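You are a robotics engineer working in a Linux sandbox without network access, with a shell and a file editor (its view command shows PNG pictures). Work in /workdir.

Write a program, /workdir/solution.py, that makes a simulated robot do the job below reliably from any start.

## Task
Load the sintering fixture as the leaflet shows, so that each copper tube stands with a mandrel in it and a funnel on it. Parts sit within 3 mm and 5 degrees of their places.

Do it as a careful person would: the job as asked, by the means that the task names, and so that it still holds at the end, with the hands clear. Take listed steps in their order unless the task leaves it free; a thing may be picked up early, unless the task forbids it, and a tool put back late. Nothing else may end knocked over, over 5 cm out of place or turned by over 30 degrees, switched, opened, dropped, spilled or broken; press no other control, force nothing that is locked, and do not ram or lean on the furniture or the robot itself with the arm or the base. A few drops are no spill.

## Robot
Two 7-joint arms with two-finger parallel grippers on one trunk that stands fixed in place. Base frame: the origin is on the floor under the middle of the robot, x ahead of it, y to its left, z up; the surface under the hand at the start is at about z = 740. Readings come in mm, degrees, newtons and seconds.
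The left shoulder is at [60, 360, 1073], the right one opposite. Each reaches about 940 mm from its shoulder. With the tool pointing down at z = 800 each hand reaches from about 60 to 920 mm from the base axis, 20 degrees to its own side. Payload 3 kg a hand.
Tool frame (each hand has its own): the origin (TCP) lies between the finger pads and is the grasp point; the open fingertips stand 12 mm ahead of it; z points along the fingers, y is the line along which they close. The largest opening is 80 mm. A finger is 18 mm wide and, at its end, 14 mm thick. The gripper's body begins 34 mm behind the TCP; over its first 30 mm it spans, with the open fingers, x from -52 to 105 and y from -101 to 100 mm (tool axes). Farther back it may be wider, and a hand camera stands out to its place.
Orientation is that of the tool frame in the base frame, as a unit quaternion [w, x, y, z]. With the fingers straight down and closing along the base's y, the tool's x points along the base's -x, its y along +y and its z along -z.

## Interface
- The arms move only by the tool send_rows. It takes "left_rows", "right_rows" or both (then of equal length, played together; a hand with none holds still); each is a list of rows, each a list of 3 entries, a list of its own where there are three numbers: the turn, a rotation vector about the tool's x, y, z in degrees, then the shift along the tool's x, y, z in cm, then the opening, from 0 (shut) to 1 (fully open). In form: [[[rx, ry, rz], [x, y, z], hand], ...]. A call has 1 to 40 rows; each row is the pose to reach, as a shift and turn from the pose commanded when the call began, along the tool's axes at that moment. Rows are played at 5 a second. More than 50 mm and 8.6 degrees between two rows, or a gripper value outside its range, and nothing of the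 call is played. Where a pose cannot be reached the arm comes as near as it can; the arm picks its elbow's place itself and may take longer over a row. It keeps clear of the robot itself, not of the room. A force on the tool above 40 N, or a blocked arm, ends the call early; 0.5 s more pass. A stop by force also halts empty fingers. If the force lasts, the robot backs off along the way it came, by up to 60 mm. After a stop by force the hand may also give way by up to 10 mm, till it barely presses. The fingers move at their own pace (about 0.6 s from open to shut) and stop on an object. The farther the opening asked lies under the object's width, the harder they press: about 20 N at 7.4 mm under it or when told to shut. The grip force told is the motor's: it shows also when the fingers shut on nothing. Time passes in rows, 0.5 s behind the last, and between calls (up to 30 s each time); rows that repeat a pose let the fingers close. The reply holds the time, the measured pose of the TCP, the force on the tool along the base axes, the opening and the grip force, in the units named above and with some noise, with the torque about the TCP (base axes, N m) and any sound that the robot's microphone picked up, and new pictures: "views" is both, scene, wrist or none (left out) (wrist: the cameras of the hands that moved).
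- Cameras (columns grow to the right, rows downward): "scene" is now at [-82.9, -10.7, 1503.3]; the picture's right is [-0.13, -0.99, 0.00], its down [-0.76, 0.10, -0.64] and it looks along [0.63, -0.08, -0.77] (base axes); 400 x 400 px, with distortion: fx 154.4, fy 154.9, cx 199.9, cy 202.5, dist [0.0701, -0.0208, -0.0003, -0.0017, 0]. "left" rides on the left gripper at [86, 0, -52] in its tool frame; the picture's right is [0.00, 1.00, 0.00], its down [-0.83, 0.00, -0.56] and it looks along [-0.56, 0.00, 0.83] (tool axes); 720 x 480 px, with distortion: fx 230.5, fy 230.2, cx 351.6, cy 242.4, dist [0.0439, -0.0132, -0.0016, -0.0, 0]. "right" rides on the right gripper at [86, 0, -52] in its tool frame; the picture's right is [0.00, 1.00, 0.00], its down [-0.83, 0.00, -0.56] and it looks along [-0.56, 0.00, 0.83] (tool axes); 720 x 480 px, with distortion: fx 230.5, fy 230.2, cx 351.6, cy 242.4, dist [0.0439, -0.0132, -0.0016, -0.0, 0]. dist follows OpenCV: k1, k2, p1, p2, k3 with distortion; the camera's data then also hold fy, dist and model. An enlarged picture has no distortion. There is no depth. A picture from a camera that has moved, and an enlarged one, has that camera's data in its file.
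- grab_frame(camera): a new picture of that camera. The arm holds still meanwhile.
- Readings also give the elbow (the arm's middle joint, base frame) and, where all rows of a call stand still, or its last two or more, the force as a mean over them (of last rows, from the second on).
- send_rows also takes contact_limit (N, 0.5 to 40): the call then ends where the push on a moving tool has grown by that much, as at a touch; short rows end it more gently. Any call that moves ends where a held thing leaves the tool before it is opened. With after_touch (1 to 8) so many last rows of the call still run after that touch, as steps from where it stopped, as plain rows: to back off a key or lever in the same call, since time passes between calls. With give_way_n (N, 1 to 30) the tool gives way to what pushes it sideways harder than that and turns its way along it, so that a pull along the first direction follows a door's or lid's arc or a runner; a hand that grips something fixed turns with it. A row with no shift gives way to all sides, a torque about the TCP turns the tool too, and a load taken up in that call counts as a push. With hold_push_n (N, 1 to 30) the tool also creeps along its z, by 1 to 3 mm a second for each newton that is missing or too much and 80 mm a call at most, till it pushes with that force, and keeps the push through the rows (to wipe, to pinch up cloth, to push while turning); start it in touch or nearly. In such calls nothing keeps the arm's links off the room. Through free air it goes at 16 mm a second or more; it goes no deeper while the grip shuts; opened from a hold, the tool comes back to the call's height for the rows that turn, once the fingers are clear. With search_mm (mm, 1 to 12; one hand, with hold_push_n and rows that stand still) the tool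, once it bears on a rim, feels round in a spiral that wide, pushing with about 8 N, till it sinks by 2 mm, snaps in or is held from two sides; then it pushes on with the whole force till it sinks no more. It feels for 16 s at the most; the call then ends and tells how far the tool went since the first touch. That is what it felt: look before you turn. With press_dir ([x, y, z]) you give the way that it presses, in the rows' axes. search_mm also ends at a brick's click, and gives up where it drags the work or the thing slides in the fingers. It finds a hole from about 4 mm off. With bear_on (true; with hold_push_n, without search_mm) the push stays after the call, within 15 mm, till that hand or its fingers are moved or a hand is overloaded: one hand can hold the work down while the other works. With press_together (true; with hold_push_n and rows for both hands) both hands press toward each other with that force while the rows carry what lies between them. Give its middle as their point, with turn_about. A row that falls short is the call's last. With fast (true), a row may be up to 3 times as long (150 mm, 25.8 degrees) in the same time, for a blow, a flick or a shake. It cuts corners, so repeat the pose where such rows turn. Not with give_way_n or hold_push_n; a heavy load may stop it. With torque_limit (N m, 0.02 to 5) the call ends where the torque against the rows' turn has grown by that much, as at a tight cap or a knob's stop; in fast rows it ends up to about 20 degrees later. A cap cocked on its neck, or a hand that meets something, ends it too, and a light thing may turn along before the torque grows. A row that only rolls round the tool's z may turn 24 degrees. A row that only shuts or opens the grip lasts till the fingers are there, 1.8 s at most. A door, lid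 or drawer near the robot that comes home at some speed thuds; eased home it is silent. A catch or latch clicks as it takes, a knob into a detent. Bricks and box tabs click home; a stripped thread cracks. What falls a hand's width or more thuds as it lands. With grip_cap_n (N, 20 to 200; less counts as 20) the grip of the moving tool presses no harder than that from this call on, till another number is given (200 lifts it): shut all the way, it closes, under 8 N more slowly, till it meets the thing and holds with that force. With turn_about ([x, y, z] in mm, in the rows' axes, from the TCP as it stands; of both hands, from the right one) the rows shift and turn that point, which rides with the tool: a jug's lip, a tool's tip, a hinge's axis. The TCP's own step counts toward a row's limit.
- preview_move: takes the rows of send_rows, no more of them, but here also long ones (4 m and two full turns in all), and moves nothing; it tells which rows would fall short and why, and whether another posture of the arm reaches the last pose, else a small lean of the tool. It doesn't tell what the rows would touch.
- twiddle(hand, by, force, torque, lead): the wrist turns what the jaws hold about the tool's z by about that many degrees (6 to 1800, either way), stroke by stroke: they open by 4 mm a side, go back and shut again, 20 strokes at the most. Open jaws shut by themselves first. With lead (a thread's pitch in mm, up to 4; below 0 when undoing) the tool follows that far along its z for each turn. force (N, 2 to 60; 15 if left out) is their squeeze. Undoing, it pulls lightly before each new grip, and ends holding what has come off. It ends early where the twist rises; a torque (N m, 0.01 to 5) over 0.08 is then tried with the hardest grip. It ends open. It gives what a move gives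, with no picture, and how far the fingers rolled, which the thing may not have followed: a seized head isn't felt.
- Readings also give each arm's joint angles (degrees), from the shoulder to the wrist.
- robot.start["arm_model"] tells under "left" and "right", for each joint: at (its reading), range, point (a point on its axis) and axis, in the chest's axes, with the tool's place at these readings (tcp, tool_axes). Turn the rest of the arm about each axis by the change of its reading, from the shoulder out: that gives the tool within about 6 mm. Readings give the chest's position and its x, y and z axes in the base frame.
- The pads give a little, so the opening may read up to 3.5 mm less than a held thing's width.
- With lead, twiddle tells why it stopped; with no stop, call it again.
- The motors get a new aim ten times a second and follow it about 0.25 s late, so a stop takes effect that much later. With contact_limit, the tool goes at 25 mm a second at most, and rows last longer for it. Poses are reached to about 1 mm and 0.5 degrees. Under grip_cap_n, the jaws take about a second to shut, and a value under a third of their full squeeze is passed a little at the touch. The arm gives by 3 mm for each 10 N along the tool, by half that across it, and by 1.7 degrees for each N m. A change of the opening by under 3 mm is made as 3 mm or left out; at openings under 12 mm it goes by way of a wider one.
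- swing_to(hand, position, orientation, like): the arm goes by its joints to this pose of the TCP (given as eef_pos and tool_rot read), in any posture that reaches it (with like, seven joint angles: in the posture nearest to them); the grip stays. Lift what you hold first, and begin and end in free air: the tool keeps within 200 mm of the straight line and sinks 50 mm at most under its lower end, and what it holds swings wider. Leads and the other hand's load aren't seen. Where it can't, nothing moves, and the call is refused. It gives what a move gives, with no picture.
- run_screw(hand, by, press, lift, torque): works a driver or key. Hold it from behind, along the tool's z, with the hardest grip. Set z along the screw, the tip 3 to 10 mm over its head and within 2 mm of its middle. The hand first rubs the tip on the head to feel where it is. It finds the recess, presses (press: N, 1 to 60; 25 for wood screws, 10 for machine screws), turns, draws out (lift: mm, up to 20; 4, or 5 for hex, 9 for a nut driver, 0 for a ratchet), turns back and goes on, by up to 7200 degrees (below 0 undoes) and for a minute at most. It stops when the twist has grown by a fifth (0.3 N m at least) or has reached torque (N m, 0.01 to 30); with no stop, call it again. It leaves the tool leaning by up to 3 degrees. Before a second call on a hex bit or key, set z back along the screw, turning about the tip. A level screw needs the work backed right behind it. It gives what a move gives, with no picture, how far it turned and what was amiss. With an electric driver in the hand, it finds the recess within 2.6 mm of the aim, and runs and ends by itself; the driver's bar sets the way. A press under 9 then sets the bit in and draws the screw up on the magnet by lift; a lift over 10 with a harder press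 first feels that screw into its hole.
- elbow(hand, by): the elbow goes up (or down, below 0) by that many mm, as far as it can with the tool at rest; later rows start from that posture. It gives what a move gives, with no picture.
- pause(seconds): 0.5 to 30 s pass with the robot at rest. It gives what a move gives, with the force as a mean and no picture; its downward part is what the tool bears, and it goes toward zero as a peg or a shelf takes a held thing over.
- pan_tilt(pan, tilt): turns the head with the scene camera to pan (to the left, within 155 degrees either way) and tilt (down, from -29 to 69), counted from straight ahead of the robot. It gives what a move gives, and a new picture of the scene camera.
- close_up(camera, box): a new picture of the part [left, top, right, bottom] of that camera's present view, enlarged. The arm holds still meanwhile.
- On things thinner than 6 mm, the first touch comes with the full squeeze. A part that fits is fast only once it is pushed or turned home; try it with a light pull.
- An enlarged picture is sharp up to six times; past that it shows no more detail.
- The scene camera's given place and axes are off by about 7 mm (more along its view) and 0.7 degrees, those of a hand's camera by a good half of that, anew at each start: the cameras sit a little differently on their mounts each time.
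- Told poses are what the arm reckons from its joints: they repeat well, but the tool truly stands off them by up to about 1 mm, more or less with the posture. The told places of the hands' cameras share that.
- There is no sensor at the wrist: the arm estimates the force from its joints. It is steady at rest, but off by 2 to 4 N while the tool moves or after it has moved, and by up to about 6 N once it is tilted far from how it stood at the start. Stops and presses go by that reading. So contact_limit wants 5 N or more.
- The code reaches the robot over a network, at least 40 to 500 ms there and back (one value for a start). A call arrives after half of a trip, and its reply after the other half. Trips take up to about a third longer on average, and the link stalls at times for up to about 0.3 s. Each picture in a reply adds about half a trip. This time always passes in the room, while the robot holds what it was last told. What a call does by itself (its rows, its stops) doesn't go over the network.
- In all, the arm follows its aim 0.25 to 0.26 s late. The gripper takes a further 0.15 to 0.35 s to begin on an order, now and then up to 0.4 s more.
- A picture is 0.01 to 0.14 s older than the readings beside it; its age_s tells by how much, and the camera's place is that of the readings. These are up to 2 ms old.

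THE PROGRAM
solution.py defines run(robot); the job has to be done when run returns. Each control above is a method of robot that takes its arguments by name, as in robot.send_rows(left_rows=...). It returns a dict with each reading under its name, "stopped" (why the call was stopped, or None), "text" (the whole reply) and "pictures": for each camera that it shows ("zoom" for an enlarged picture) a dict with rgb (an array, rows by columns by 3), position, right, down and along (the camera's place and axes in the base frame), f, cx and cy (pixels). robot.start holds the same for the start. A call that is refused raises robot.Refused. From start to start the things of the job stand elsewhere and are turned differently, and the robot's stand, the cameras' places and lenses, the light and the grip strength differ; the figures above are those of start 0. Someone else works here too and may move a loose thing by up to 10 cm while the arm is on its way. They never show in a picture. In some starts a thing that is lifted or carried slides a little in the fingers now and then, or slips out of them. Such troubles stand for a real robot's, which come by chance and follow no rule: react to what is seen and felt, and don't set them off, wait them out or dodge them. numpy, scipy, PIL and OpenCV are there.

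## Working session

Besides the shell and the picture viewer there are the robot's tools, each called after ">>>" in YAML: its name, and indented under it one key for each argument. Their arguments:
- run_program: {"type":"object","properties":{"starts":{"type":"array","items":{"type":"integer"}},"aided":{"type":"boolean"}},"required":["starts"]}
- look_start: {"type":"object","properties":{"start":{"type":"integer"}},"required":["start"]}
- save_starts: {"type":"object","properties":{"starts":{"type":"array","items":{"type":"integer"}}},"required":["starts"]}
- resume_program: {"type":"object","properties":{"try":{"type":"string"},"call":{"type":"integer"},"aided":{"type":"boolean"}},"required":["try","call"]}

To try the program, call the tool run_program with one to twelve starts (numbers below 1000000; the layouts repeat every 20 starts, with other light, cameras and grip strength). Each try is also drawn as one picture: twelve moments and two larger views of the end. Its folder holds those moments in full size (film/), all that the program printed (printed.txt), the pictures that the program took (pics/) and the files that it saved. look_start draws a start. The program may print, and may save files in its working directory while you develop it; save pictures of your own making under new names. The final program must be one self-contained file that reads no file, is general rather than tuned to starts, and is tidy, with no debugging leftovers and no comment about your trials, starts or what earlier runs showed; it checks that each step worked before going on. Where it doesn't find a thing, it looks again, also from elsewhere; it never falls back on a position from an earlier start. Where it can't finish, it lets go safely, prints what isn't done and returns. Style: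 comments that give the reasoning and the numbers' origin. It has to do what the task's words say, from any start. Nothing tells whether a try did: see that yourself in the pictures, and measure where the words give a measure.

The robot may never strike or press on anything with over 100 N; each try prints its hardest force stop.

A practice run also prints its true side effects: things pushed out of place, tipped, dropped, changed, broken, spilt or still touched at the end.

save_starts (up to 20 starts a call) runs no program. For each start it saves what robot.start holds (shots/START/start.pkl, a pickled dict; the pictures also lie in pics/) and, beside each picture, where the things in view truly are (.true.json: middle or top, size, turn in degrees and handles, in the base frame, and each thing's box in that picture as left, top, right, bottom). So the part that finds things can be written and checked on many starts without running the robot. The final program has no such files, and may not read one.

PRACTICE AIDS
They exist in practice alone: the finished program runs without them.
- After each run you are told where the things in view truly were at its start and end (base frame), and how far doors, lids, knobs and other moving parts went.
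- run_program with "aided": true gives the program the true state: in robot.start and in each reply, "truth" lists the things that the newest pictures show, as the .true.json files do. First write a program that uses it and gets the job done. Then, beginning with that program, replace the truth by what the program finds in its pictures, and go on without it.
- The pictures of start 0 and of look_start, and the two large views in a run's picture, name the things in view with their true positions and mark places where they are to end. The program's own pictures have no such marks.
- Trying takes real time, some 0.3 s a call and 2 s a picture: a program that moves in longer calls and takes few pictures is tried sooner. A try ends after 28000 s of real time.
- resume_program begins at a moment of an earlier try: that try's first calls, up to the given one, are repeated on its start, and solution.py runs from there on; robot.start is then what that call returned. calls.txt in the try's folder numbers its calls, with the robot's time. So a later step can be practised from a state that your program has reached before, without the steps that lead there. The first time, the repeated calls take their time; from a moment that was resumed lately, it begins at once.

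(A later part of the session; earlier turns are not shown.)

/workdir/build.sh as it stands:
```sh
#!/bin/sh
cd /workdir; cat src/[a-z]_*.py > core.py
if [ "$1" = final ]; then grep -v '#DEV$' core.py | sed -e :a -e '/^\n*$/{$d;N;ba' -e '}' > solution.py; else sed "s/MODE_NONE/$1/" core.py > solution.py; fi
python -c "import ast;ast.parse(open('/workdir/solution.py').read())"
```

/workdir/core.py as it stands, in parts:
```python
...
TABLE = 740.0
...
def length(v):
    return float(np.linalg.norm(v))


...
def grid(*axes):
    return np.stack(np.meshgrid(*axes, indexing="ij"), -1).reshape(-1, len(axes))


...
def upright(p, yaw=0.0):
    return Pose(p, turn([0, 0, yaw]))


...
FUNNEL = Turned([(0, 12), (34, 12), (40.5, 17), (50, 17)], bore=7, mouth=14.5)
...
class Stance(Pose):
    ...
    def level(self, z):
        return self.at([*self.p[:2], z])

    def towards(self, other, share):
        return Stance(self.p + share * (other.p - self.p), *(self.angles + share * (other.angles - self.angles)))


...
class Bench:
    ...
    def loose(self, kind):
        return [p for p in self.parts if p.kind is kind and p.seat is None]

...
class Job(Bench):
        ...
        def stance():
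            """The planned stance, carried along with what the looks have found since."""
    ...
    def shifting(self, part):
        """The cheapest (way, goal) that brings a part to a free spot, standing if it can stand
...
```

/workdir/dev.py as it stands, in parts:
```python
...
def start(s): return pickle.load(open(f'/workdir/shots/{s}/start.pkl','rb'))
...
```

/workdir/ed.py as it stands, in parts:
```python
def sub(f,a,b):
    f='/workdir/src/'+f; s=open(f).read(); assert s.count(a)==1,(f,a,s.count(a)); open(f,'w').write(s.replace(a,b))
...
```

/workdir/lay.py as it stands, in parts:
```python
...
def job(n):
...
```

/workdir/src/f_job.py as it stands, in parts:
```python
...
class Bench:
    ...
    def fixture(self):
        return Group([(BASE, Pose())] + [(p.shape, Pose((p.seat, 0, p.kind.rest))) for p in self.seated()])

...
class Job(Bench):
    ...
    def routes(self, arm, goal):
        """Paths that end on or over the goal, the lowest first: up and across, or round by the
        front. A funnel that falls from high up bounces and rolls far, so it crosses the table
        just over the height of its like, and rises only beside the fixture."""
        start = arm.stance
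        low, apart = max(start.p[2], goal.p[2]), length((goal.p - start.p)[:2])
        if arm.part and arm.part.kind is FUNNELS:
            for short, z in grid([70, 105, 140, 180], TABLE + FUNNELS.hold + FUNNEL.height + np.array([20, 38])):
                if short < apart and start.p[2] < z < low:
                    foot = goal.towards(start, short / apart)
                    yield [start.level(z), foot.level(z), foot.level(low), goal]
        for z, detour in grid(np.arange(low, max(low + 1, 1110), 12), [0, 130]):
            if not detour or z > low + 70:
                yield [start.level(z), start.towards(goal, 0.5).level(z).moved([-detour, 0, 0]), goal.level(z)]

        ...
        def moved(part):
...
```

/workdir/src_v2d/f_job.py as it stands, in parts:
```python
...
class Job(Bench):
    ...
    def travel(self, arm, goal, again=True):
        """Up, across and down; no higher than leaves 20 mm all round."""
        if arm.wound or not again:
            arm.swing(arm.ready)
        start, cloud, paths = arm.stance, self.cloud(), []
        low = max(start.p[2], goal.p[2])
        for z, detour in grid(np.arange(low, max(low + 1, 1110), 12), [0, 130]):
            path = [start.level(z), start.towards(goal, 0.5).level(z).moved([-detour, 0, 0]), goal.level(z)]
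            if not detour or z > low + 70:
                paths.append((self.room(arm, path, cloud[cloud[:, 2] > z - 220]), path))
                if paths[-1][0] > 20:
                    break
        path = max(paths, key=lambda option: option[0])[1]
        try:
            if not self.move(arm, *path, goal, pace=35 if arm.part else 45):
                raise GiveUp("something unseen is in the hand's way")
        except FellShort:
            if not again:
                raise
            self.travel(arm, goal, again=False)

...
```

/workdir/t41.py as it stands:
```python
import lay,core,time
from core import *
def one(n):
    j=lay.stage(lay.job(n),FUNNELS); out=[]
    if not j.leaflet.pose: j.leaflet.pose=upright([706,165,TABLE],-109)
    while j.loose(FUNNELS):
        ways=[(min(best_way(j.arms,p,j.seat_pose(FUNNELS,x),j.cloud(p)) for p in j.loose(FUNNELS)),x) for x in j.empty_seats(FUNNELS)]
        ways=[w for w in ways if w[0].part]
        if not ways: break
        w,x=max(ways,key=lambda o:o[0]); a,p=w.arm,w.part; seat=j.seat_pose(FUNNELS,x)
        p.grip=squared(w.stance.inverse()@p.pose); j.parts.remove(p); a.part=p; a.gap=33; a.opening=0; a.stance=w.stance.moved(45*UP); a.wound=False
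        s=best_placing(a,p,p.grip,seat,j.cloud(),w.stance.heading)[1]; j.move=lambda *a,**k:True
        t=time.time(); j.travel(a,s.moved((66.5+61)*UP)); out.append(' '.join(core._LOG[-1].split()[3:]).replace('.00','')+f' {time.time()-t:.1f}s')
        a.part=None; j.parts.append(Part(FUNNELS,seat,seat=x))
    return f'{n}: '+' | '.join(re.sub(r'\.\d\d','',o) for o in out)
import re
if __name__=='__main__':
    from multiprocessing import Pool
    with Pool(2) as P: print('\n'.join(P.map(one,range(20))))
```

```bash
cd /workdir && python - <<'E'
from ed import sub
sub('f_job.py','''        low, apart = max(start.p[2], goal.p[2]), length((goal.p - start.p)[:2])
        if arm.part and arm.part.kind is FUNNELS:
            for short, z in grid([70, 105, 140, 180], TABLE + FUNNELS.hold + FUNNEL.height + np.array([20, 38])):
                if short < apart and start.p[2] < z < low:
                    foot = goal.towards(start, short / apart)
                    yield [start.level(z), foot.level(z), foot.level(low), goal]
''','''        low = max(start.p[2], goal.p[2])
        if arm.part and arm.part.kind is FUNNELS:
            for short, z in grid([70, 105, 140], TABLE + FUNNELS.hold + FUNNEL.height + np.array([20, 38])):
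                if start.p[2] < z < low:
                    foot = goal.moved([-short, 0, 0])
                    yield [start.level(z), foot.level(z), foot, goal]
''')
sub('f_job.py','and rises only beside the fixture.','and rises only in front of the fixture.')
E
sh build.sh; python t41.py
```

```text
0: 2 23 874 70 286 0.2s | 5 25 856 140 399 0.7s | 4 23 874 105 338 0.5s
1: 4 26 874 105 282 0.3s | 4 21 874 105 272 0.4s | 6 26 874 140 481 0.8s
2: 5 25 856 140 250 0.5s | 4 20 874 105 256 0.3s | 2 26 874 70 291 0.2s
3: 1 23 856 70 111 0.1s | 6 25 874 140 404 0.8s | 7 46 998 57 115 1.1s
4: 7 46 998 68 136 0.8s | 4 25 874 105 137 0.3s | 6 29 874 140 371 0.9s
5: 4 22 874 105 265 0.5s | 4 25 874 105 195 0.3s | 4 21 874 105 379 0.6s
6: 4 26 874 105 161 0.2s | 6 21 874 140 314 0.7s | 7 46 998 59 119 1.0s
7: 4 26 874 105 273 0.3s | 5 21 856 140 495 0.6s | 7 46 998 162 325 0.9s
8: 7 46 998 62 125 0.6s | 4 22 874 105 152 0.3s | 5 28 856 140 483 0.6s
9: 7 46 998 117 234 0.8s | 4 22 874 105 355 0.5s
10: 4 22 874 105 243 0.4s | 4 23 874 105 108 0.3s | 5 26 856 140 460 0.8s
11: 3 23 856 105 213 0.3s | 4 25 874 105 211 0.3s | 4 23 874 105 239 0.4s
12: 6 24 874 140 365 0.8s | 5 25 856 140 356 0.7s | 6 24 874 140 316 1.0s
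13: 1 23 856 70 118 0.1s | 3 23 856 105 451 0.4s
14: 4 23 874 105 239 0.4s | 6 23 874 140 410 0.8s | 5 27 856 140 392 0.7s
15: 6 27 874 140 201 0.9s | 4 26 874 105 346 0.6s | 7 46 998 133 266 1.1s
16: 7 46 998 141 282 0.8s | 4 24 874 105 433 0.5s | 7 46 998 37 75 1.0s
17: 1 23 856 70 143 0.1s | 4 25 874 105 231 0.3s | 4 25 874 105 456 0.5s
18: 1 23 856 70 110 0.1s | 5 23 856 140 151 0.4s | 3 23 856 105 216 0.2s
19: 4 23 874 105 201 0.3s | 3 26 856 105 120 0.2s | 3 26 856 105 151 0.2s
```

>>> run_program:
  starts: [118,95,116,88,124,125]

```text
start 118: the program ran to its end; ended at 689 s after 349 calls; force stops 0; side effects: none; picture: runs/091_start118/film.png
truly, at the start (base frame, mm): ceramic post middle [635.0, 301.0, 792.0], turned -93.0 degrees; ceramic post middle [633.0, 258.0, 792.0], turned -93.0 degrees; guide bar middle [542.0, 117.0, 746.0], turned -37.0 degrees; swaged tube middle [748.0, 296.0, 801.0], turned -75.0 degrees; swaged tube middle [760.0, 253.0, 801.0], turned -75.0 degrees; swaged tube middle [771.0, 211.0, 801.0], turned -75.0 degrees; steel mandrel middle [631.0, -246.0, 813.0], turned -75.0 degrees; steel mandrel middle [643.0, -289.0, 813.0], turned -75.0 degrees; steel mandrel middle [654.0, -331.0, 813.0], turned -75.0 degrees; powder funnel middle [624.0, -175.0, 765.0], turned 28.0 degrees; powder funnel middle [600.0, -94.0, 765.0], turned 69.0 degrees; powder funnel middle [532.0, -126.0, 765.0], turned -156.0 degrees; mandrel stand middle [643.0, -289.0, 755.0], turned -75.0 degrees
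truly, at the end (base frame, mm): ceramic post middle [710.0, -145.0, 791.0], turned -18.0 degrees; ceramic post middle [710.0, 45.0, 791.0], turned -94.0 degrees; guide bar middle [710.0, -50.0, 819.0], turned -90.0 degrees; swaged tube middle [710.0, -50.0, 803.0], turned -60.0 degrees; swaged tube middle [710.0, -98.0, 803.0], turned -31.0 degrees; swaged tube middle [710.0, -2.0, 803.0], turned -90.0 degrees; steel mandrel middle [710.0, -99.0, 823.0], turned -75.0 degrees; steel mandrel middle [709.0, -50.0, 823.0], turned -30.0 degrees; steel mandrel middle [710.0, -3.0, 823.0], turned -15.0 degrees; powder funnel middle [711.0, -50.0, 850.0], turned 28.0 degrees; powder funnel middle [710.0, -2.0, 850.0], turned 90.0 degrees; powder funnel middle [711.0, -98.0, 850.0], turned -111.0 degrees
A funnel slipped out of the fingers.
The fixture is loaded.

start 95: the program ran to its end; ended at 702 s after 320 calls; force stops 0; side effects: none; picture: runs/091_start95/film.png
truly, at the start (base frame, mm): ceramic post middle [584.0, 253.0, 792.0], turned -98.0 degrees; ceramic post middle [578.0, 209.0, 792.0], turned -98.0 degrees; guide bar middle [626.0, -30.0, 746.0], turned 53.0 degrees; swaged tube middle [761.0, 227.0, 801.0], turned -98.0 degrees; swaged tube middle [755.0, 183.0, 801.0], turned -98.0 degrees; swaged tube middle [748.0, 139.0, 801.0], turned -98.0 degrees; steel mandrel middle [748.0, -259.0, 813.0], turned -88.0 degrees; steel mandrel middle [749.0, -303.0, 813.0], turned -88.0 degrees; steel mandrel middle [751.0, -347.0, 813.0], turned -88.0 degrees; powder funnel middle [876.0, -338.0, 765.0], turned 68.0 degrees; powder funnel middle [660.0, -177.0, 765.0], turned -139.0 degrees; powder funnel middle [556.0, -330.0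, 765.0], turned -61.0 degrees; post stand middle [581.0, 231.0, 755.0], turned -98.0 degrees; tube stand middle [755.0, 183.0, 755.0], turned -98.0 degrees; sintering leaflet middle [930.0, -19.0, 873.0], turned -89.0 degrees
truly, at the end (base frame, mm): ceramic post middle [760.0, 45.0, 791.0], turned -10.0 degrees; ceramic post middle [760.0, -145.0, 791.0], turned -158.0 degrees; guide bar middle [760.0, -50.0, 819.0], turned 90.0 degrees; swaged tube middle [760.0, -98.0, 803.0], turned -53.0 degrees; swaged tube middle [760.0, -50.0, 803.0], turned -9.0 degrees; swaged tube middle [760.0, -2.0, 803.0], turned -52.0 degrees; steel mandrel middle [761.0, -50.0, 823.0], turned -136.0 degrees; steel mandrel middle [760.0, -98.0, 823.0], turned -109.0 degrees; steel mandrel middle [761.0, -2.0, 823.0], turned -116.0 degrees; powder funnel middle [761.0, -97.0, 850.0], turned 113.0 degrees; powder funnel middle [760.0, -2.0, 850.0], turned 116.0 degrees; powder funnel middle [760.0, -49.0, 850.0], turned -165.0 degrees
A mandrel slipped out of the fingers.
The fixture is loaded.

start 116: the program ran to its end; ended at 741 s after 338 calls; force stops 0; side effects: none; picture: runs/091_start116/film.png
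truly, at the start (base frame, mm): ceramic post middle [540.0, 385.0, 792.0], turned -72.0 degrees; ceramic post middle [554.0, 344.0, 792.0], turned -72.0 degrees; guide bar middle [507.0, 159.0, 746.0], turned -141.0 degrees; swaged tube middle [734.0, 350.0, 801.0], turned -115.0 degrees; swaged tube middle [716.0, 310.0, 801.0], turned -115.0 degrees; swaged tube middle [697.0, 270.0, 801.0], turned -115.0 degrees; steel mandrel middle [594.0, -103.0, 813.0], turned -59.0 degrees; steel mandrel middle [617.0, -140.0, 813.0], turned -59.0 degrees; steel mandrel middle [640.0, -178.0, 813.0], turned -59.0 degrees; powder funnel middle [733.0, -17.0, 765.0], turned 0.0 degrees; powder funnel middle [504.0, -354.0, 765.0], turned 39.0 degrees; powder funnel middle [772.0, -161.0, 765.0], turned 129.0 degrees; post stand middle [547.0, 364.0, 755.0], turned -72.0 degrees; tube stand middle [716.0, 310.0, 755.0], turned -115.0 degrees
truly, at the end (base frame, mm): ceramic post middle [660.0, 145.0, 791.0], turned -102.0 degrees; ceramic post middle [660.0, -45.0, 791.0], turned -146.0 degrees; guide bar middle [659.0, 50.0, 819.0], turned -90.0 degrees; swaged tube middle [660.0, 50.0, 803.0], turned -159.0 degrees; swaged tube middle [660.0, 98.0, 803.0], turned -145.0 degrees; swaged tube middle [660.0, 2.0, 803.0], turned -134.0 degrees; steel mandrel middle [658.0, 98.0, 824.0], turned -41.0 degrees; steel mandrel middle [660.0, 1.0, 823.0], turned -45.0 degrees; steel mandrel middle [658.0, 49.0, 823.0], turned -13.0 degrees; powder funnel middle [660.0, 2.0, 850.0], turned -120.0 degrees; powder funnel middle [660.0, 49.0, 850.0], turned 160.0 degrees; powder funnel middle [659.0, 97.0, 850.0], turned 153.0 degrees; post stand middle [547.0, 364.0, 755.0], turned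 -72.0 degrees
A tube slipped out of the fingers.
A funnel slipped out of the fingers.
The fixture is loaded.

start 88: the program ran to its end; ended at 500 s after 292 calls; force stops 0; side effects: none; picture: runs/091_start88/film.png
truly, at the start (base frame, mm): ceramic post middle [539.0, 167.0, 792.0], turned -60.0 degrees; ceramic post middle [561.0, 129.0, 792.0], turned -60.0 degrees; guide bar middle [430.0, -112.0, 746.0], turned 97.0 degrees; swaged tube middle [680.0, 205.0, 801.0], turned -77.0 degrees; swaged tube middle [690.0, 162.0, 801.0], turned -77.0 degrees; swaged tube middle [699.0, 120.0, 801.0], turned -77.0 degrees; steel mandrel middle [597.0, -298.0, 813.0], turned -61.0 degrees; steel mandrel middle [618.0, -337.0, 813.0], turned -61.0 degrees; steel mandrel middle [639.0, -376.0, 813.0], turned -61.0 degrees; powder funnel middle [735.0, -152.0, 765.0], turned 136.0 degrees; powder funnel middle [497.0, 2.0, 765.0], turned -74.0 degrees; powder funnel middle [431.0, -501.0, 765.0], turned 81.0 degrees; mandrel stand middle [618.0, -337.0, 755.0], turned -61.0 degrees; tube stand middle [690.0, 162.0, 755.0], turned -77.0 degrees; post stand middle [550.0, 148.0, 755.0], turned -60.0 degrees; sintering leaflet middle [901.0, -94.0, 873.0], turned -92.0 degrees
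truly, at the end (base frame, mm): ceramic post middle [610.0, -195.0, 791.0], turned -119.0 degrees; ceramic post middle [610.0, -5.0, 791.0], turned -60.0 degrees; guide bar middle [611.0, -100.0, 819.0], turned 90.0 degrees; swaged tube middle [610.0, -100.0, 803.0], turned -92.0 degrees; swaged tube middle [610.0, -52.0, 803.0], turned -77.0 degrees; swaged tube middle [610.0, -148.0, 803.0], turned -77.0 degrees; steel mandrel middle [610.0, -52.0, 823.0], turned -28.0 degrees; steel mandrel middle [609.0, -101.0, 823.0], turned -32.0 degrees; steel mandrel middle [609.0, -148.0, 823.0], turned -31.0 degrees; powder funnel middle [610.0, -148.0, 850.0], turned 136.0 degrees; powder funnel middle [609.0, -100.0, 850.0], turned -29.0 degrees; powder funnel middle [610.0, -52.0, 850.0], turned 156.0 degrees
The fixture is loaded.

start 124: the program ran to its end; ended at 561 s after 311 calls; force stops 0; side effects: none; picture: runs/091_start124/film.png
truly, at the start (base frame, mm): ceramic post middle [503.0, 283.0, 792.0], turned -119.0 degrees; ceramic post middle [482.0, 245.0, 792.0], turned -119.0 degrees; guide bar middle [455.0, 0.0, 746.0], turned 89.0 degrees; swaged tube middle [688.0, 290.0, 801.0], turned -111.0 degrees; swaged tube middle [672.0, 249.0, 801.0], turned -111.0 degrees; swaged tube middle [656.0, 207.0, 801.0], turned -111.0 degrees; steel mandrel middle [662.0, -237.0, 813.0], turned -69.0 degrees; steel mandrel middle [678.0, -278.0, 813.0], turned -69.0 degrees; steel mandrel middle [694.0, -319.0, 813.0], turned -69.0 degrees; powder funnel middle [527.0, 35.0, 765.0], turned -83.0 degrees; powder funnel middle [748.0, -152.0, 765.0], turned -112.0 degrees; powder funnel middle [556.0, -309.0, 765.0], turned 60.0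 degrees; post stand middle [493.0, 264.0, 755.0], turned -119.0 degrees; mandrel stand middle [678.0, -278.0, 755.0], turned -69.0 degrees; tube stand middle [672.0, 249.0, 755.0], turned -111.0 degrees; sintering leaflet middle [940.0, -16.0, 873.0], turned -103.0 degrees
truly, at the end (base frame, mm): ceramic post middle [660.0, -95.0, 791.0], turned -74.0 degrees; ceramic post middle [660.0, 95.0, 791.0], turned -133.0 degrees; guide bar middle [660.0, 0.0, 819.0], turned 90.0 degrees; swaged tube middle [660.0, -48.0, 803.0], turned -170.0 degrees; swaged tube middle [660.0, 47.0, 803.0], turned -155.0 degrees; swaged tube middle [660.0, 0.0, 803.0], turned -127.0 degrees; steel mandrel middle [660.0, -1.0, 824.0], turned -50.0 degrees; steel mandrel middle [660.0, -49.0, 824.0], turned -20.0 degrees; steel mandrel middle [660.0, 47.0, 824.0], turned -5.0 degrees; powder funnel middle [660.0, -1.0, 850.0], turned -71.0 degrees; powder funnel middle [660.0, -49.0, 850.0], turned -82.0 degrees; powder funnel middle [661.0, 47.0, 850.0], turned -180.0 degrees; post stand middle [493.0, 264.0, 755.0], turned -119.0 degrees
A funnel slipped out of the fingers.
The fixture is loaded.

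start 125: the program ran to its end; ended at 539 s after 292 calls; force stops 0; side effects: none; picture: runs/091_start125/film.png
truly, at the start (base frame, mm): ceramic post middle [528.0, 102.0, 792.0], turned -91.0 degrees; ceramic post middle [527.0, 58.0, 792.0], turned -91.0 degrees; guide bar middle [559.0, -152.0, 746.0], turned -126.0 degrees; swaged tube middle [724.0, 247.0, 801.0], turned -119.0 degrees; swaged tube middle [703.0, 209.0, 801.0], turned -119.0 degrees; swaged tube middle [681.0, 170.0, 801.0], turned -119.0 degrees; steel mandrel middle [617.0, -289.0, 813.0], turned -90.0 degrees; steel mandrel middle [616.0, -333.0, 813.0], turned -90.0 degrees; steel mandrel middle [616.0, -377.0, 813.0], turned -90.0 degrees; powder funnel middle [538.0, -8.0, 765.0], turned -122.0 degrees; powder funnel middle [535.0, -389.0, 765.0], turned 92.0 degrees; powder funnel middle [768.0, -407.0, 765.0], turned 23.0 degrees; mandrel stand middle [616.0, -333.0, 755.0], turned -90.0 degrees; tube stand middle [703.0, 209.0, 755.0], turned -119.0 degrees; post stand middle [527.0, 80.0, 755.0], turned -91.0 degrees
truly, at the end (base frame, mm): ceramic post middle [710.0, -5.0, 791.0], turned -121.0 degrees; ceramic post middle [710.0, -195.0, 791.0], turned -121.0 degrees; guide bar middle [710.0, -100.0, 819.0], turned -90.0 degrees; swaged tube middle [710.0, -100.0, 803.0], turned -59.0 degrees; swaged tube middle [711.0, -52.0, 803.0], turned -89.0 degrees; swaged tube middle [710.0, -148.0, 803.0], turned -45.0 degrees; steel mandrel middle [710.0, -52.0, 824.0], turned -106.0 degrees; steel mandrel middle [711.0, -149.0, 823.0], turned -106.0 degrees; steel mandrel middle [709.0, -100.0, 823.0], turned -76.0 degrees; powder funnel middle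 [710.0, -101.0, 850.0], turned -122.0 degrees; powder funnel middle [711.0, -52.0, 850.0], turned -163.0 degrees; powder funnel middle [710.0, -148.0, 850.0], turned 68.0 degrees
The fixture is loaded.
```

```bash
cd /workdir && for r in runs/091_*; do echo $r; awk '/SLIPPED/{s=1} s&&/ found /{print; s=0} /SLIPPED|route/' $r/log.txt | cut -c10-100; done; rm -rf src_v2e; cp -r src src_v2e; sh build.sh final; cp solution.py final_v2.py; grep -c 'DEV\|inject' solution.py; awk 'length>120' solution.py | wc -l; grep -n "open(\|pickle\|import " solution.py; diff final_v1.py solution.py
```

```text
runs/091_start116
 SLIPPED [696.6 270.2 888.0] [-0.7 0.5 45.0] 0.00 []
 SLIPPED [771.4 -160.5 829.0] [-3.0 1.7 43.2] 0.00 []
 found funnel [772.8 -163.3 764.8] 0.00 0.47
   route 7 46.00 998.37 141.84 283.67
   route 4 24.66 874.00 105.00 432.94
   route 7 46.00 998.03 37.55 75.10
runs/091_start118
 SLIPPED [600.4 -93.9 831.4] [0.0 0.4 45.4] 0.00 []
 found funnel [649.7 -65.8 755.1] 80.70 0.68
   route 5 29.14 856.00 140.00 197.22
   route 5 26.32 856.00 140.00 151.38
   route 5 30.98 856.00 140.00 180.75
runs/091_start124
   route 7 46.00 998.35 68.06 136.12
 SLIPPED [526.9 35.7 830.0] [-0.6 0.5 44.0] 0.00 []
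 found funnel [529.6 35.2 764.8] 0.00 0.50
   route 4 25.28 874.00 105.00 137.65
   route 6 29.79 874.00 140.00 371.73
runs/091_start125
   route 4 22.91 874.00 105.00 265.98
   route 4 25.28 874.00 105.00 195.55
   route 4 21.86 874.00 105.00 380.06
runs/091_start88
   route 7 46.00 997.89 62.85 125.71
   route 4 22.41 874.00 105.00 151.81
   route 5 28.72 856.00 140.00 483.68
runs/091_start95
 SLIPPED [748.7 -301.9 911.9] [0.2 0.8 45.7] 0.00 []
   route 6 28.23 874.00 140.00 202.45
   route 4 26.91 874.00 105.00 346.10
   route 7 46.00 998.71 133.02 266.05
0
0
14:import contextlib
15:import copy
16:import itertools
18:import cv2
19:import numpy as np
20:from scipy.optimize import least_squares
21:from scipy.spatial.transform import Rotation
1388,1392c1388,1392
<     def travel(self, arm, goal, again=True):
<         """Up, across and down; no higher than leaves 20 mm all round."""
<         if arm.wound or not again:
<             arm.swing(arm.ready)
<         start, cloud, paths = arm.stance, self.cloud(), []
---
>     def routes(self, arm, goal):
>         """Paths that end on or over the goal, the lowest first: up and across, or round by the
>         front. A funnel that falls from high up bounces and rolls far, so it crosses the table
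>         just over the height of its like, and rises only in front of the fixture."""
>         start = arm.stance
1393a1394,1398
>         if arm.part and arm.part.kind is FUNNELS:
>             for short, z in grid([70, 105, 140], TABLE + FUNNELS.hold + FUNNEL.height + np.array([20, 38])):
>                 if start.p[2] < z < low:
>                     foot = goal.moved([-short, 0, 0])
>                     yield [start.level(z), foot.level(z), foot, goal]
1395d1399
<             path = [start.level(z), start.towards(goal, 0.5).level(z).moved([-detour, 0, 0]), goal.level(z)]
1397,1399c1401,1411
<                 paths.append((self.room(arm, path, cloud[cloud[:, 2] > z - 220]), path))
<                 if paths[-1][0] > 20:
<                     break
---
>                 yield [start.level(z), start.towards(goal, 0.5).level(z).moved([-detour, 0, 0]), goal.level(z)]
> 
>     def travel(self, arm, goal, again=True):
>         """Goes by the first route that leaves 20 mm all round, or else by the roomiest."""
>         if arm.wound or not again:
>             arm.swing(arm.ready)
>         cloud, paths = self.cloud(), []
>         for path in self.routes(arm, goal):
>             paths.append((self.room(arm, path, cloud[cloud[:, 2] > path[0].p[2] - 220]), path))
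>             if paths[-1][0] > 20:
>                 break
1682a1695
>             print(f"A {kind.name} slipped out of the fingers.")
```

>>> run_program:
  starts: [200,201,202,203,204,205,206,207,208,209]

```text
start 200: the program ran to its end; ended at 726 s after 324 calls; force stops 0; side effects: none; picture: runs/092_start200/film.png
truly, at the start (base frame, mm): ceramic post middle [459.0, 247.0, 792.0], turned -61.0 degrees; ceramic post middle [481.0, 209.0, 792.0], turned -61.0 degrees; guide bar middle [446.0, 21.0, 746.0], turned -93.0 degrees; swaged tube middle [581.0, 294.0, 801.0], turned -90.0 degrees; swaged tube middle [582.0, 250.0, 801.0], turned -90.0 degrees; swaged tube middle [582.0, 206.0, 801.0], turned -90.0 degrees; steel mandrel middle [487.0, -218.0, 813.0], turned -83.0 degrees; steel mandrel middle [493.0, -261.0, 813.0], turned -83.0 degrees; steel mandrel middle [498.0, -305.0, 813.0], turned -83.0 degrees; powder funnel middle [385.0, -179.0, 765.0], turned 0.0 degrees; powder funnel middle [551.0, -445.0, 765.0], turned 131.0 degrees; powder funnel middle [383.0, -349.0, 765.0], turned 141.0 degrees; tube stand middle [582.0, 250.0, 755.0], turned -90.0 degrees; post stand middle [470.0, 228.0, 755.0], turned -61.0 degrees; mandrel stand middle [493.0, -261.0, 755.0], turned -83.0 degrees; sintering leaflet middle [817.0, -32.0, 873.0], turned -108.0 degrees
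truly, at the end (base frame, mm): ceramic post middle [610.0, -145.0, 791.0], turned -148.0 degrees; ceramic post middle [610.0, 45.0, 791.0], turned -77.0 degrees; guide bar middle [610.0, -50.0, 819.0], turned -90.0 degrees; swaged tube middle [610.0, -98.0, 803.0], turned -119.0 degrees; swaged tube middle [610.0, -50.0, 803.0], turned -90.0 degrees; swaged tube middle [610.0, -2.0, 803.0], turned -90.0 degrees; steel mandrel middle [610.0, -4.0, 824.0], turned -68.0 degrees; steel mandrel middle [610.0, -99.0, 823.0], turned -94.0 degrees; steel mandrel middle [610.0, -50.0, 823.0], turned -49.0 degrees; powder funnel middle [610.0, -3.0, 850.0], turned 15.0 degrees; powder funnel middle [610.0, -50.0, 850.0], turned -139.0 degrees; powder funnel middle [610.0, -99.0, 850.0], turned 81.0 degrees; mandrel stand middle [493.0, -261.0, 755.0], turned -83.0 degrees; post stand middle [469.0, 228.0, 755.0], turned -62.0 degrees
A post slipped out of the fingers.
The fixture is loaded.

start 201: the program ran to its end; ended at 575 s after 314 calls; force stops 0; side effects: none; picture: runs/092_start201/film.png
truly, at the start (base frame, mm): ceramic post middle [535.0, 264.0, 792.0], turned -100.0 degrees; ceramic post middle [528.0, 221.0, 792.0], turned -100.0 degrees; guide bar middle [550.0, -40.0, 746.0], turned -142.0 degrees; swaged tube middle [746.0, 355.0, 801.0], turned -107.0 degrees; swaged tube middle [733.0, 313.0, 801.0], turned -107.0 degrees; swaged tube middle [721.0, 271.0, 801.0], turned -107.0 degrees; steel mandrel middle [791.0, -180.0, 813.0], turned -89.0 degrees; steel mandrel middle [791.0, -224.0, 813.0], turned -89.0 degrees; steel mandrel middle [792.0, -268.0, 813.0], turned -89.0 degrees; powder funnel middle [511.0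, -199.0, 765.0], turned 125.0 degrees; powder funnel middle [773.0, -379.0, 765.0], turned -161.0 degrees; powder funnel middle [582.0, -190.0, 765.0], turned -128.0 degrees; post stand middle [532.0, 243.0, 755.0], turned -100.0 degrees; tube stand middle [733.0, 313.0, 755.0], turned -107.0 degrees; mandrel stand middle [791.0, -224.0, 755.0], turned -89.0 degrees
truly, at the end (base frame, mm): ceramic post middle [710.0, -45.0, 791.0], turned -70.0 degrees; ceramic post middle [710.0, 145.0, 791.0], turned -84.0 degrees; guide bar middle [710.0, 50.0, 819.0], turned -90.0 degrees; swaged tube middle [710.0, 2.0, 803.0], turned -165.0 degrees; swaged tube middle [710.0, 50.0, 803.0], turned -135.0 degrees; swaged tube middle [710.0, 98.0, 803.0], turned -107.0 degrees; steel mandrel middle [710.0, 3.0, 823.0], turned -89.0 degrees; steel mandrel middle [710.0, 51.0, 823.0], turned -104.0 degrees; steel mandrel middle [711.0, 98.0, 823.0], turned -92.0 degrees; powder funnel middle [710.0, 2.0, 850.0], turned 125.0 degrees; powder funnel middle [710.0, 99.0, 850.0], turned -176.0 degrees; powder funnel middle [710.0, 50.0, 850.0], turned -142.0 degrees
The fixture is loaded.

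start 202: the program ran to its end; ended at 674 s after 325 calls; force stops 0; side effects: none; picture: runs/092_start202/film.png
truly, at the start (base frame, mm): ceramic post middle [521.0, 178.0, 792.0], turned -84.0 degrees; ceramic post middle [525.0, 134.0, 792.0], turned -84.0 degrees; guide bar middle [530.0, -261.0, 746.0], turned 94.0 degrees; swaged tube middle [693.0, 117.0, 801.0], turned -78.0 degrees; swaged tube middle [702.0, 74.0, 801.0], turned -78.0 degrees; swaged tube middle [711.0, 32.0, 801.0], turned -78.0 degrees; steel mandrel middle [638.0, -401.0, 813.0], turned -93.0 degrees; steel mandrel middle [636.0, -444.0, 813.0], turned -93.0 degrees; steel mandrel middle [634.0, -488.0, 813.0], turned -93.0 degrees; powder funnel middle [466.0, 18.0, 765.0], turned -68.0 degrees; powder funnel middle [718.0, -442.0, 765.0], turned 136.0 degrees; powder funnel middle [436.0, -288.0, 765.0], turned -34.0 degrees; post stand middle [523.0, 156.0, 755.0], turned -84.0 degrees; tube stand middle [702.0, 75.0, 755.0], turned -78.0 degrees; mandrel stand middle [636.0, -444.0, 755.0], turned -93.0 degrees
truly, at the end (base frame, mm): ceramic post middle [660.0, -245.0, 791.0], turned -130.0 degrees; ceramic post middle [660.0, -55.0, 791.0], turned -99.0 degrees; guide bar middle [660.0, -150.0, 819.0], turned 90.0 degrees; swaged tube middle [660.0, -102.0, 803.0], turned -93.0 degrees; swaged tube middle [660.0, -150.0, 803.0], turned -31.0 degrees; swaged tube middle [660.0, -198.0, 803.0], turned -32.0 degrees; steel mandrel middle [659.0, -198.0, 823.0], turned -78.0 degrees; steel mandrel middle [660.0, -150.0, 824.0], turned -34.0 degrees; steel mandrel middle [659.0, -102.0, 824.0], turned -34.0 degrees; powder funnel middle [660.0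, -101.0, 850.0], turned -90.0 degrees; powder funnel middle [660.0, -198.0, 850.0], turned 180.0 degrees; powder funnel middle [659.0, -149.0, 850.0], turned 26.0 degrees; mandrel stand middle [636.0, -444.0, 755.0], turned -93.0 degrees
A funnel slipped out of the fingers.
The fixture is loaded.

start 203: the program ran to its end; ended at 684 s after 274 calls; force stops 0; side effects: none; picture: runs/092_start203/film.png
truly, at the start (base frame, mm): ceramic post middle [505.0, 153.0, 792.0], turned -99.0 degrees; ceramic post middle [498.0, 109.0, 792.0], turned -99.0 degrees; guide bar middle [757.0, 1.0, 746.0], turned 90.0 degrees; swaged tube middle [722.0, 271.0, 801.0], turned -120.0 degrees; swaged tube middle [700.0, 233.0, 801.0], turned -120.0 degrees; swaged tube middle [677.0, 195.0, 801.0], turned -120.0 degrees; steel mandrel middle [568.0, -207.0, 813.0], turned -97.0 degrees; steel mandrel middle [563.0, -251.0, 813.0], turned -97.0 degrees; steel mandrel middle [558.0, -295.0, 813.0], turned -97.0 degrees; powder funnel middle [608.0, 53.0, 765.0], turned 38.0 degrees; powder funnel middle [560.0, -49.0, 765.0], turned -138.0 degrees; powder funnel middle [618.0, -404.0, 765.0], turned -4.0 degrees; mandrel stand middle [563.0, -251.0, 755.0], turned -97.0 degrees; post stand middle [502.0, 131.0, 755.0], turned -99.0 degrees; tube stand middle [700.0, 233.0, 755.0], turned -120.0 degrees; sintering leaflet middle [917.0, 81.0, 873.0], turned -87.0 degrees
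truly, at the end (base frame, mm): ceramic post middle [660.0, -145.0, 791.0], turned -130.0 degrees; ceramic post middle [660.0, 45.0, 791.0], turned -115.0 degrees; guide bar middle [784.0, -3.0, 746.0], turned 84.0 degrees; swaged tube middle [722.0, 271.0, 801.0], turned -120.0 degrees; swaged tube middle [700.0, 233.0, 801.0], turned -120.0 degrees; swaged tube middle [677.0, 195.0, 801.0], turned -120.0 degrees; steel mandrel middle [568.0, -207.0, 813.0], turned -97.0 degrees; steel mandrel middle [563.0, -251.0, 813.0], turned -97.0 degrees; steel mandrel middle [558.0, -295.0, 813.0], turned -97.0 degrees; powder funnel middle [608.0, 53.0, 765.0], turned 38.0 degrees; powder funnel middle [560.0, -49.0, 765.0], turned -138.0 degrees; powder funnel middle [618.0, -404.0, 765.0], turned -4.0 degrees
A guide bar slipped out of the fingers.
Not finished: no further guide bar is to be found in reach. Not put in: 1 x guide bar, 3 x tube, 3 x mandrel, 3 x funnel.

start 204: the program ran to its end; ended at 640 s after 292 calls; force stops 0; side effects: none; picture: runs/092_start204/film.png
truly, at the start (base frame, mm): ceramic post middle [503.0, 283.0, 792.0], turned -119.0 degrees; ceramic post middle [482.0, 245.0, 792.0], turned -119.0 degrees; guide bar middle [455.0, 0.0, 746.0], turned 89.0 degrees; swaged tube middle [688.0, 290.0, 801.0], turned -111.0 degrees; swaged tube middle [672.0, 249.0, 801.0], turned -111.0 degrees; swaged tube middle [656.0, 207.0, 801.0], turned -111.0 degrees; steel mandrel middle [662.0, -237.0, 813.0], turned -69.0 degrees; steel mandrel middle [678.0, -278.0, 813.0], turned -69.0 degrees; steel mandrel middle [694.0, -319.0, 813.0], turned -69.0 degrees; powder funnel middle [527.0, 35.0, 765.0], turned -83.0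 degrees; powder funnel middle [748.0, -152.0, 765.0], turned -112.0 degrees; powder funnel middle [556.0, -309.0, 765.0], turned 60.0 degrees; mandrel stand middle [678.0, -278.0, 755.0], turned -69.0 degrees; post stand middle [493.0, 264.0, 755.0], turned -119.0 degrees; tube stand middle [672.0, 249.0, 755.0], turned -111.0 degrees; sintering leaflet middle [940.0, -16.0, 873.0], turned -103.0 degrees
truly, at the end (base frame, mm): ceramic post middle [660.0, -95.0, 791.0], turned -74.0 degrees; ceramic post middle [660.0, 95.0, 791.0], turned -134.0 degrees; guide bar middle [660.0, 0.0, 819.0], turned 90.0 degrees; swaged tube middle [660.0, -48.0, 803.0], turned -170.0 degrees; swaged tube middle [660.0, 48.0, 803.0], turned -155.0 degrees; swaged tube middle [660.0, 0.0, 803.0], turned -127.0 degrees; steel mandrel middle [659.0, 0.0, 823.0], turned -52.0 degrees; steel mandrel middle [659.0, -48.0, 823.0], turned -22.0 degrees; steel mandrel middle [660.0, 49.0, 823.0], turned -7.0 degrees; powder funnel middle [660.0, 1.0, 850.0], turned -72.0 degrees; powder funnel middle [659.0, -48.0, 850.0], turned -82.0 degrees; powder funnel middle [661.0, 49.0, 850.0], turned -179.0 degrees; post stand middle [492.0, 264.0, 755.0], turned -119.0 degrees
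The fixture is loaded.

start 205: the program ran to its end; ended at 563 s after 309 calls; force stops 0; side effects: none; picture: runs/092_start205/film.png
truly, at the start (base frame, mm): ceramic post middle [528.0, 102.0, 792.0], turned -91.0 degrees; ceramic post middle [527.0, 58.0, 792.0], turned -91.0 degrees; guide bar middle [559.0, -152.0, 746.0], turned -126.0 degrees; swaged tube middle [724.0, 247.0, 801.0], turned -119.0 degrees; swaged tube middle [703.0, 209.0, 801.0], turned -119.0 degrees; swaged tube middle [681.0, 170.0, 801.0], turned -119.0 degrees; steel mandrel middle [617.0, -289.0, 813.0], turned -90.0 degrees; steel mandrel middle [616.0, -333.0, 813.0], turned -90.0 degrees; steel mandrel middle [616.0, -377.0, 813.0], turned -90.0 degrees; powder funnel middle [538.0, -8.0, 765.0], turned -122.0 degrees; powder funnel middle [535.0, -389.0, 765.0], turned 92.0 degrees; powder funnel middle [768.0, -407.0, 765.0], turned 23.0 degrees; post stand middle [527.0, 80.0, 755.0], turned -91.0 degrees; mandrel stand middle [616.0, -333.0, 755.0], turned -90.0 degrees; tube stand middle [703.0, 209.0, 755.0], turned -119.0 degrees
truly, at the end (base frame, mm): ceramic post middle [710.0, -5.0, 791.0], turned -121.0 degrees; ceramic post middle [710.0, -195.0, 791.0], turned -121.0 degrees; guide bar middle [710.0, -100.0, 819.0], turned -90.0 degrees; swaged tube middle [710.0, -100.0, 803.0], turned -59.0 degrees; swaged tube middle [710.0, -52.0, 803.0], turned -89.0 degrees; swaged tube middle [710.0, -148.0, 803.0], turned -45.0 degrees; steel mandrel middle [709.0, -51.0, 823.0], turned -106.0 degrees; steel mandrel middle [709.0, -148.0, 823.0], turned -105.0 degrees; steel mandrel middle [709.0, -100.0, 823.0], turned -76.0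 degrees; powder funnel middle [709.0, -100.0, 850.0], turned -122.0 degrees; powder funnel middle [711.0, -52.0, 850.0], turned -163.0 degrees; powder funnel middle [710.0, -148.0, 850.0], turned 67.0 degrees
A guide bar slipped out of the fingers.
The fixture is loaded.

start 206: the program ran to its end; ended at 666 s after 343 calls; force stops 0; side effects: none; picture: runs/092_start206/film.png
truly, at the start (base frame, mm): ceramic post middle [463.0, 169.0, 792.0], turned -86.0 degrees; ceramic post middle [466.0, 125.0, 792.0], turned -86.0 degrees; guide bar middle [498.0, -24.0, 746.0], turned 36.0 degrees; swaged tube middle [728.0, 242.0, 801.0], turned -86.0 degrees; swaged tube middle [731.0, 198.0, 801.0], turned -86.0 degrees; swaged tube middle [734.0, 155.0, 801.0], turned -86.0 degrees; steel mandrel middle [703.0, -318.0, 813.0], turned -64.0 degrees; steel mandrel middle [722.0, -357.0, 813.0], turned -64.0 degrees; steel mandrel middle [742.0, -397.0, 813.0], turned -64.0 degrees; powder funnel middle [738.0, 40.0, 765.0], turned 111.0 degrees; powder funnel middle [507.0, -149.0, 765.0], turned -18.0 degrees; powder funnel middle [627.0, -315.0, 765.0], turned -177.0 degrees; post stand middle [465.0, 147.0, 755.0], turned -86.0 degrees; tube stand middle [731.0, 198.0, 755.0], turned -86.0 degrees; mandrel stand middle [722.0, -357.0, 755.0], turned -64.0 degrees
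truly, at the end (base frame, mm): ceramic post middle [660.0, -145.0, 791.0], turned -116.0 degrees; ceramic post middle [660.0, 45.0, 791.0], turned -86.0 degrees; guide bar middle [660.0, -50.0, 819.0], turned 90.0 degrees; swaged tube middle [660.0, -50.0, 803.0], turned -102.0 degrees; swaged tube middle [660.0, -2.0, 803.0], turned -72.0 degrees; swaged tube middle [660.0, -98.0, 803.0], turned -87.0 degrees; steel mandrel middle [659.0, -98.0, 824.0], turned -48.0 degrees; steel mandrel middle [660.0, -2.0, 823.0], turned -21.0 degrees; steel mandrel middle [660.0, -50.0, 823.0], turned -36.0 degrees; powder funnel middle [660.0, -50.0, 850.0], turned -133.0 degrees; powder funnel middle [659.0, -97.0, 850.0], turned -18.0 degrees; powder funnel middle [659.0, -2.0, 850.0], turned -102.0 degrees
A tube slipped out of the fingers.
A tube slipped out of the fingers.
The fixture is loaded.

start 207: the program ran to its end; ended at 611 s after 302 calls; force stops 0; side effects: none; picture: runs/092_start207/film.png
truly, at the start (base frame, mm): ceramic post middle [579.0, 334.0, 792.0], turned -74.0 degrees; ceramic post middle [591.0, 292.0, 792.0], turned -74.0 degrees; guide bar middle [576.0, 43.0, 746.0], turned -124.0 degrees; swaged tube middle [711.0, 355.0, 801.0], turned -78.0 degrees; swaged tube middle [720.0, 312.0, 801.0], turned -78.0 degrees; swaged tube middle [729.0, 269.0, 801.0], turned -78.0 degrees; steel mandrel middle [681.0, -141.0, 813.0], turned -78.0 degrees; steel mandrel middle [690.0, -184.0, 813.0], turned -78.0 degrees; steel mandrel middle [699.0, -227.0, 813.0], turned -78.0 degrees; powder funnel middle [495.0, -167.0, 765.0], turned -157.0 degrees; powder funnel middle [702.0, -397.0, 765.0], turned 129.0 degrees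; powder funnel middle [836.0, -250.0, 765.0], turned 55.0 degrees; mandrel stand middle [690.0, -184.0, 755.0], turned -78.0 degrees; post stand middle [585.0, 313.0, 755.0], turned -74.0 degrees; tube stand middle [720.0, 312.0, 755.0], turned -78.0 degrees
truly, at the end (base frame, mm): ceramic post middle [710.0, -45.0, 791.0], turned -44.0 degrees; ceramic post middle [710.0, 145.0, 791.0], turned -90.0 degrees; guide bar middle [710.0, 50.0, 819.0], turned -90.0 degrees; swaged tube middle [710.0, 49.0, 803.0], turned -77.0 degrees; swaged tube middle [710.0, 98.0, 803.0], turned -63.0 degrees; swaged tube middle [710.0, 2.0, 803.0], turned -63.0 degrees; steel mandrel middle [710.0, 97.0, 823.0], turned -95.0 degrees; steel mandrel middle [710.0, 49.0, 823.0], turned -139.0 degrees; steel mandrel middle [710.0, 1.0, 823.0], turned -65.0 degrees; powder funnel middle [710.0, 1.0, 850.0], turned -157.0 degrees; powder funnel middle [710.0, 98.0, 850.0], turned 83.0 degrees; powder funnel middle [711.0, 49.0, 850.0], turned 99.0 degrees
The fixture is loaded.

start 208: the program ran to its end; ended at 607 s after 327 calls; force stops 0; side effects: none; picture: runs/092_start208/film.png
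truly, at the start (base frame, mm): ceramic post middle [539.0, 167.0, 792.0], turned -60.0 degrees; ceramic post middle [561.0, 129.0, 792.0], turned -60.0 degrees; guide bar middle [430.0, -112.0, 746.0], turned 97.0 degrees; swaged tube middle [680.0, 205.0, 801.0], turned -77.0 degrees; swaged tube middle [690.0, 162.0, 801.0], turned -77.0 degrees; swaged tube middle [699.0, 120.0, 801.0], turned -77.0 degrees; steel mandrel middle [597.0, -298.0, 813.0], turned -61.0 degrees; steel mandrel middle [618.0, -337.0, 813.0], turned -61.0 degrees; steel mandrel middle [639.0, -376.0, 813.0], turned -61.0 degrees; powder funnel middle [735.0, -152.0, 765.0], turned 136.0 degrees; powder funnel middle [497.0, 2.0, 765.0], turned -74.0 degrees; powder funnel middle [431.0, -501.0, 765.0], turned 81.0 degrees; mandrel stand middle [618.0, -337.0, 755.0], turned -61.0 degrees; tube stand middle [690.0, 162.0, 755.0], turned -77.0 degrees; post stand middle [550.0, 148.0, 755.0], turned -60.0 degrees; sintering leaflet middle [901.0, -94.0, 873.0], turned -92.0 degrees
truly, at the end (base frame, mm): ceramic post middle [610.0, -195.0, 791.0], turned -119.0 degrees; ceramic post middle [610.0, -5.0, 791.0], turned -59.0 degrees; guide bar middle [610.0, -100.0, 819.0], turned 90.0 degrees; swaged tube middle [610.0, -53.0, 803.0], turned -92.0 degrees; swaged tube middle [610.0, -100.0, 803.0], turned -76.0 degrees; swaged tube middle [610.0, -148.0, 803.0], turned -76.0 degrees; steel mandrel middle [610.0, -54.0, 824.0], turned -29.0 degrees; steel mandrel middle [610.0, -101.0, 823.0], turned -40.0 degrees; steel mandrel middle [609.0, -149.0, 823.0], turned -32.0 degrees; powder funnel middle [610.0, -148.0, 850.0], turned 136.0 degrees; powder funnel middle [610.0,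 -101.0, 850.0], turned -51.0 degrees; powder funnel middle [611.0, -53.0, 850.0], turned 156.0 degrees
A mandrel slipped out of the fingers.
A funnel slipped out of the fingers.
The fixture is loaded.

start 209: the program ran to its end; ended at 764 s after 367 calls; force stops 0; side effects: none; picture: runs/092_start209/film.png
truly, at the start (base frame, mm): ceramic post middle [578.0, 262.0, 792.0], turned -98.0 degrees; ceramic post middle [572.0, 218.0, 792.0], turned -98.0 degrees; guide bar middle [595.0, 44.0, 746.0], turned -78.0 degrees; swaged tube middle [732.0, 186.0, 801.0], turned -64.0 degrees; swaged tube middle [751.0, 147.0, 801.0], turned -64.0 degrees; swaged tube middle [771.0, 107.0, 801.0], turned -64.0 degrees; steel mandrel middle [617.0, -175.0, 813.0], turned -74.0 degrees; steel mandrel middle [629.0, -218.0, 813.0], turned -74.0 degrees; steel mandrel middle [642.0, -260.0, 813.0], turned -74.0 degrees; powder funnel middle [768.0, -6.0, 765.0], turned 129.0 degrees; powder funnel middle [717.0, -236.0, 765.0], turned -151.0 degrees; powder funnel middle [522.0, -352.0, 765.0], turned 157.0 degrees; post stand middle [575.0, 240.0, 755.0], turned -98.0 degrees; mandrel stand middle [629.0, -218.0, 755.0], turned -74.0 degrees; tube stand middle [751.0, 147.0, 755.0], turned -64.0 degrees
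truly, at the end (base frame, mm): ceramic post middle [710.0, 45.0, 791.0], turned 144.0 degrees; ceramic post middle [710.0, -145.0, 791.0], turned -7.0 degrees; guide bar middle [710.0, -50.0, 819.0], turned -90.0 degrees; swaged tube middle [710.0, -2.0, 803.0], turned -78.0 degrees; swaged tube middle [710.0, -49.0, 803.0], turned -47.0 degrees; swaged tube middle [710.0, -97.0, 803.0], turned -48.0 degrees; steel mandrel middle [709.0, -2.0, 823.0], turned -91.0 degrees; steel mandrel middle [710.0, -97.0, 824.0], turned -73.0 degrees; steel mandrel middle [710.0, -48.0, 824.0], turned -27.0 degrees; powder funnel middle [711.0, -49.0, 850.0], turned -36.0 degrees; powder funnel middle [710.0, -2.0, 850.0], turned -166.0 degrees; powder funnel middle [711.0, -97.0, 850.0], turned -128.0 degrees
A guide bar slipped out of the fingers.
The fixture is loaded.
```

```bash
cd /workdir && python - <<'E'
import cv2,glob,numpy as np
fs=sorted(glob.glob('runs/092_start203/pics/*.png'))
z=[i for i,f in enumerate(fs) if 'zoom' in f]
k=[i for i in z if i>14][0]
fs=[fs[i] for i in (k,k+1,k+2,k+3)]
ims=[cv2.resize(cv2.imread(f),(480,320)) for f in fs]
for im,f in zip(ims,fs): cv2.putText(im,f.split('/')[-1],(5,20),0,0.6,(0,255,255),2)
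cv2.imwrite('v.png',np.vstack([np.hstack(ims[i:i+2]) for i in (0,2)]))
print(len(z),z[:20])
E
cat > t42.py <<'E'
import lay,core
from core import *
for x,yaw in ((757,90),(765,90),(772,87),(784,84),(795,90)):
    j=lay.job(3); p=j.loose(BARS)[0]; p.pose=upright([x,-3,TABLE],yaw); w,g=j.shifting(p); print(x,yaw,round(w.cost,1),w.part and (w.stance.p.round(),w.stance.angles.round()))
E
python t42.py
```

```text
34 [5, 6, 7, 9, 10, 12, 15, 16, 17, 19, 20, 22, 26, 27, 32, 33, 35, 36, 38, 39]
757 90 4.4 (array([753.,  21., 757.]), array([-90.,   0.,  -6.]))
765 90 6.6 (array([757.,  21., 758.]), array([-90.,   0.,  -6.]))
772 87 9.2 (array([758., -26., 758.]), array([-93.,   0.,  -6.]))
784 84 inf None
795 90 inf None
```

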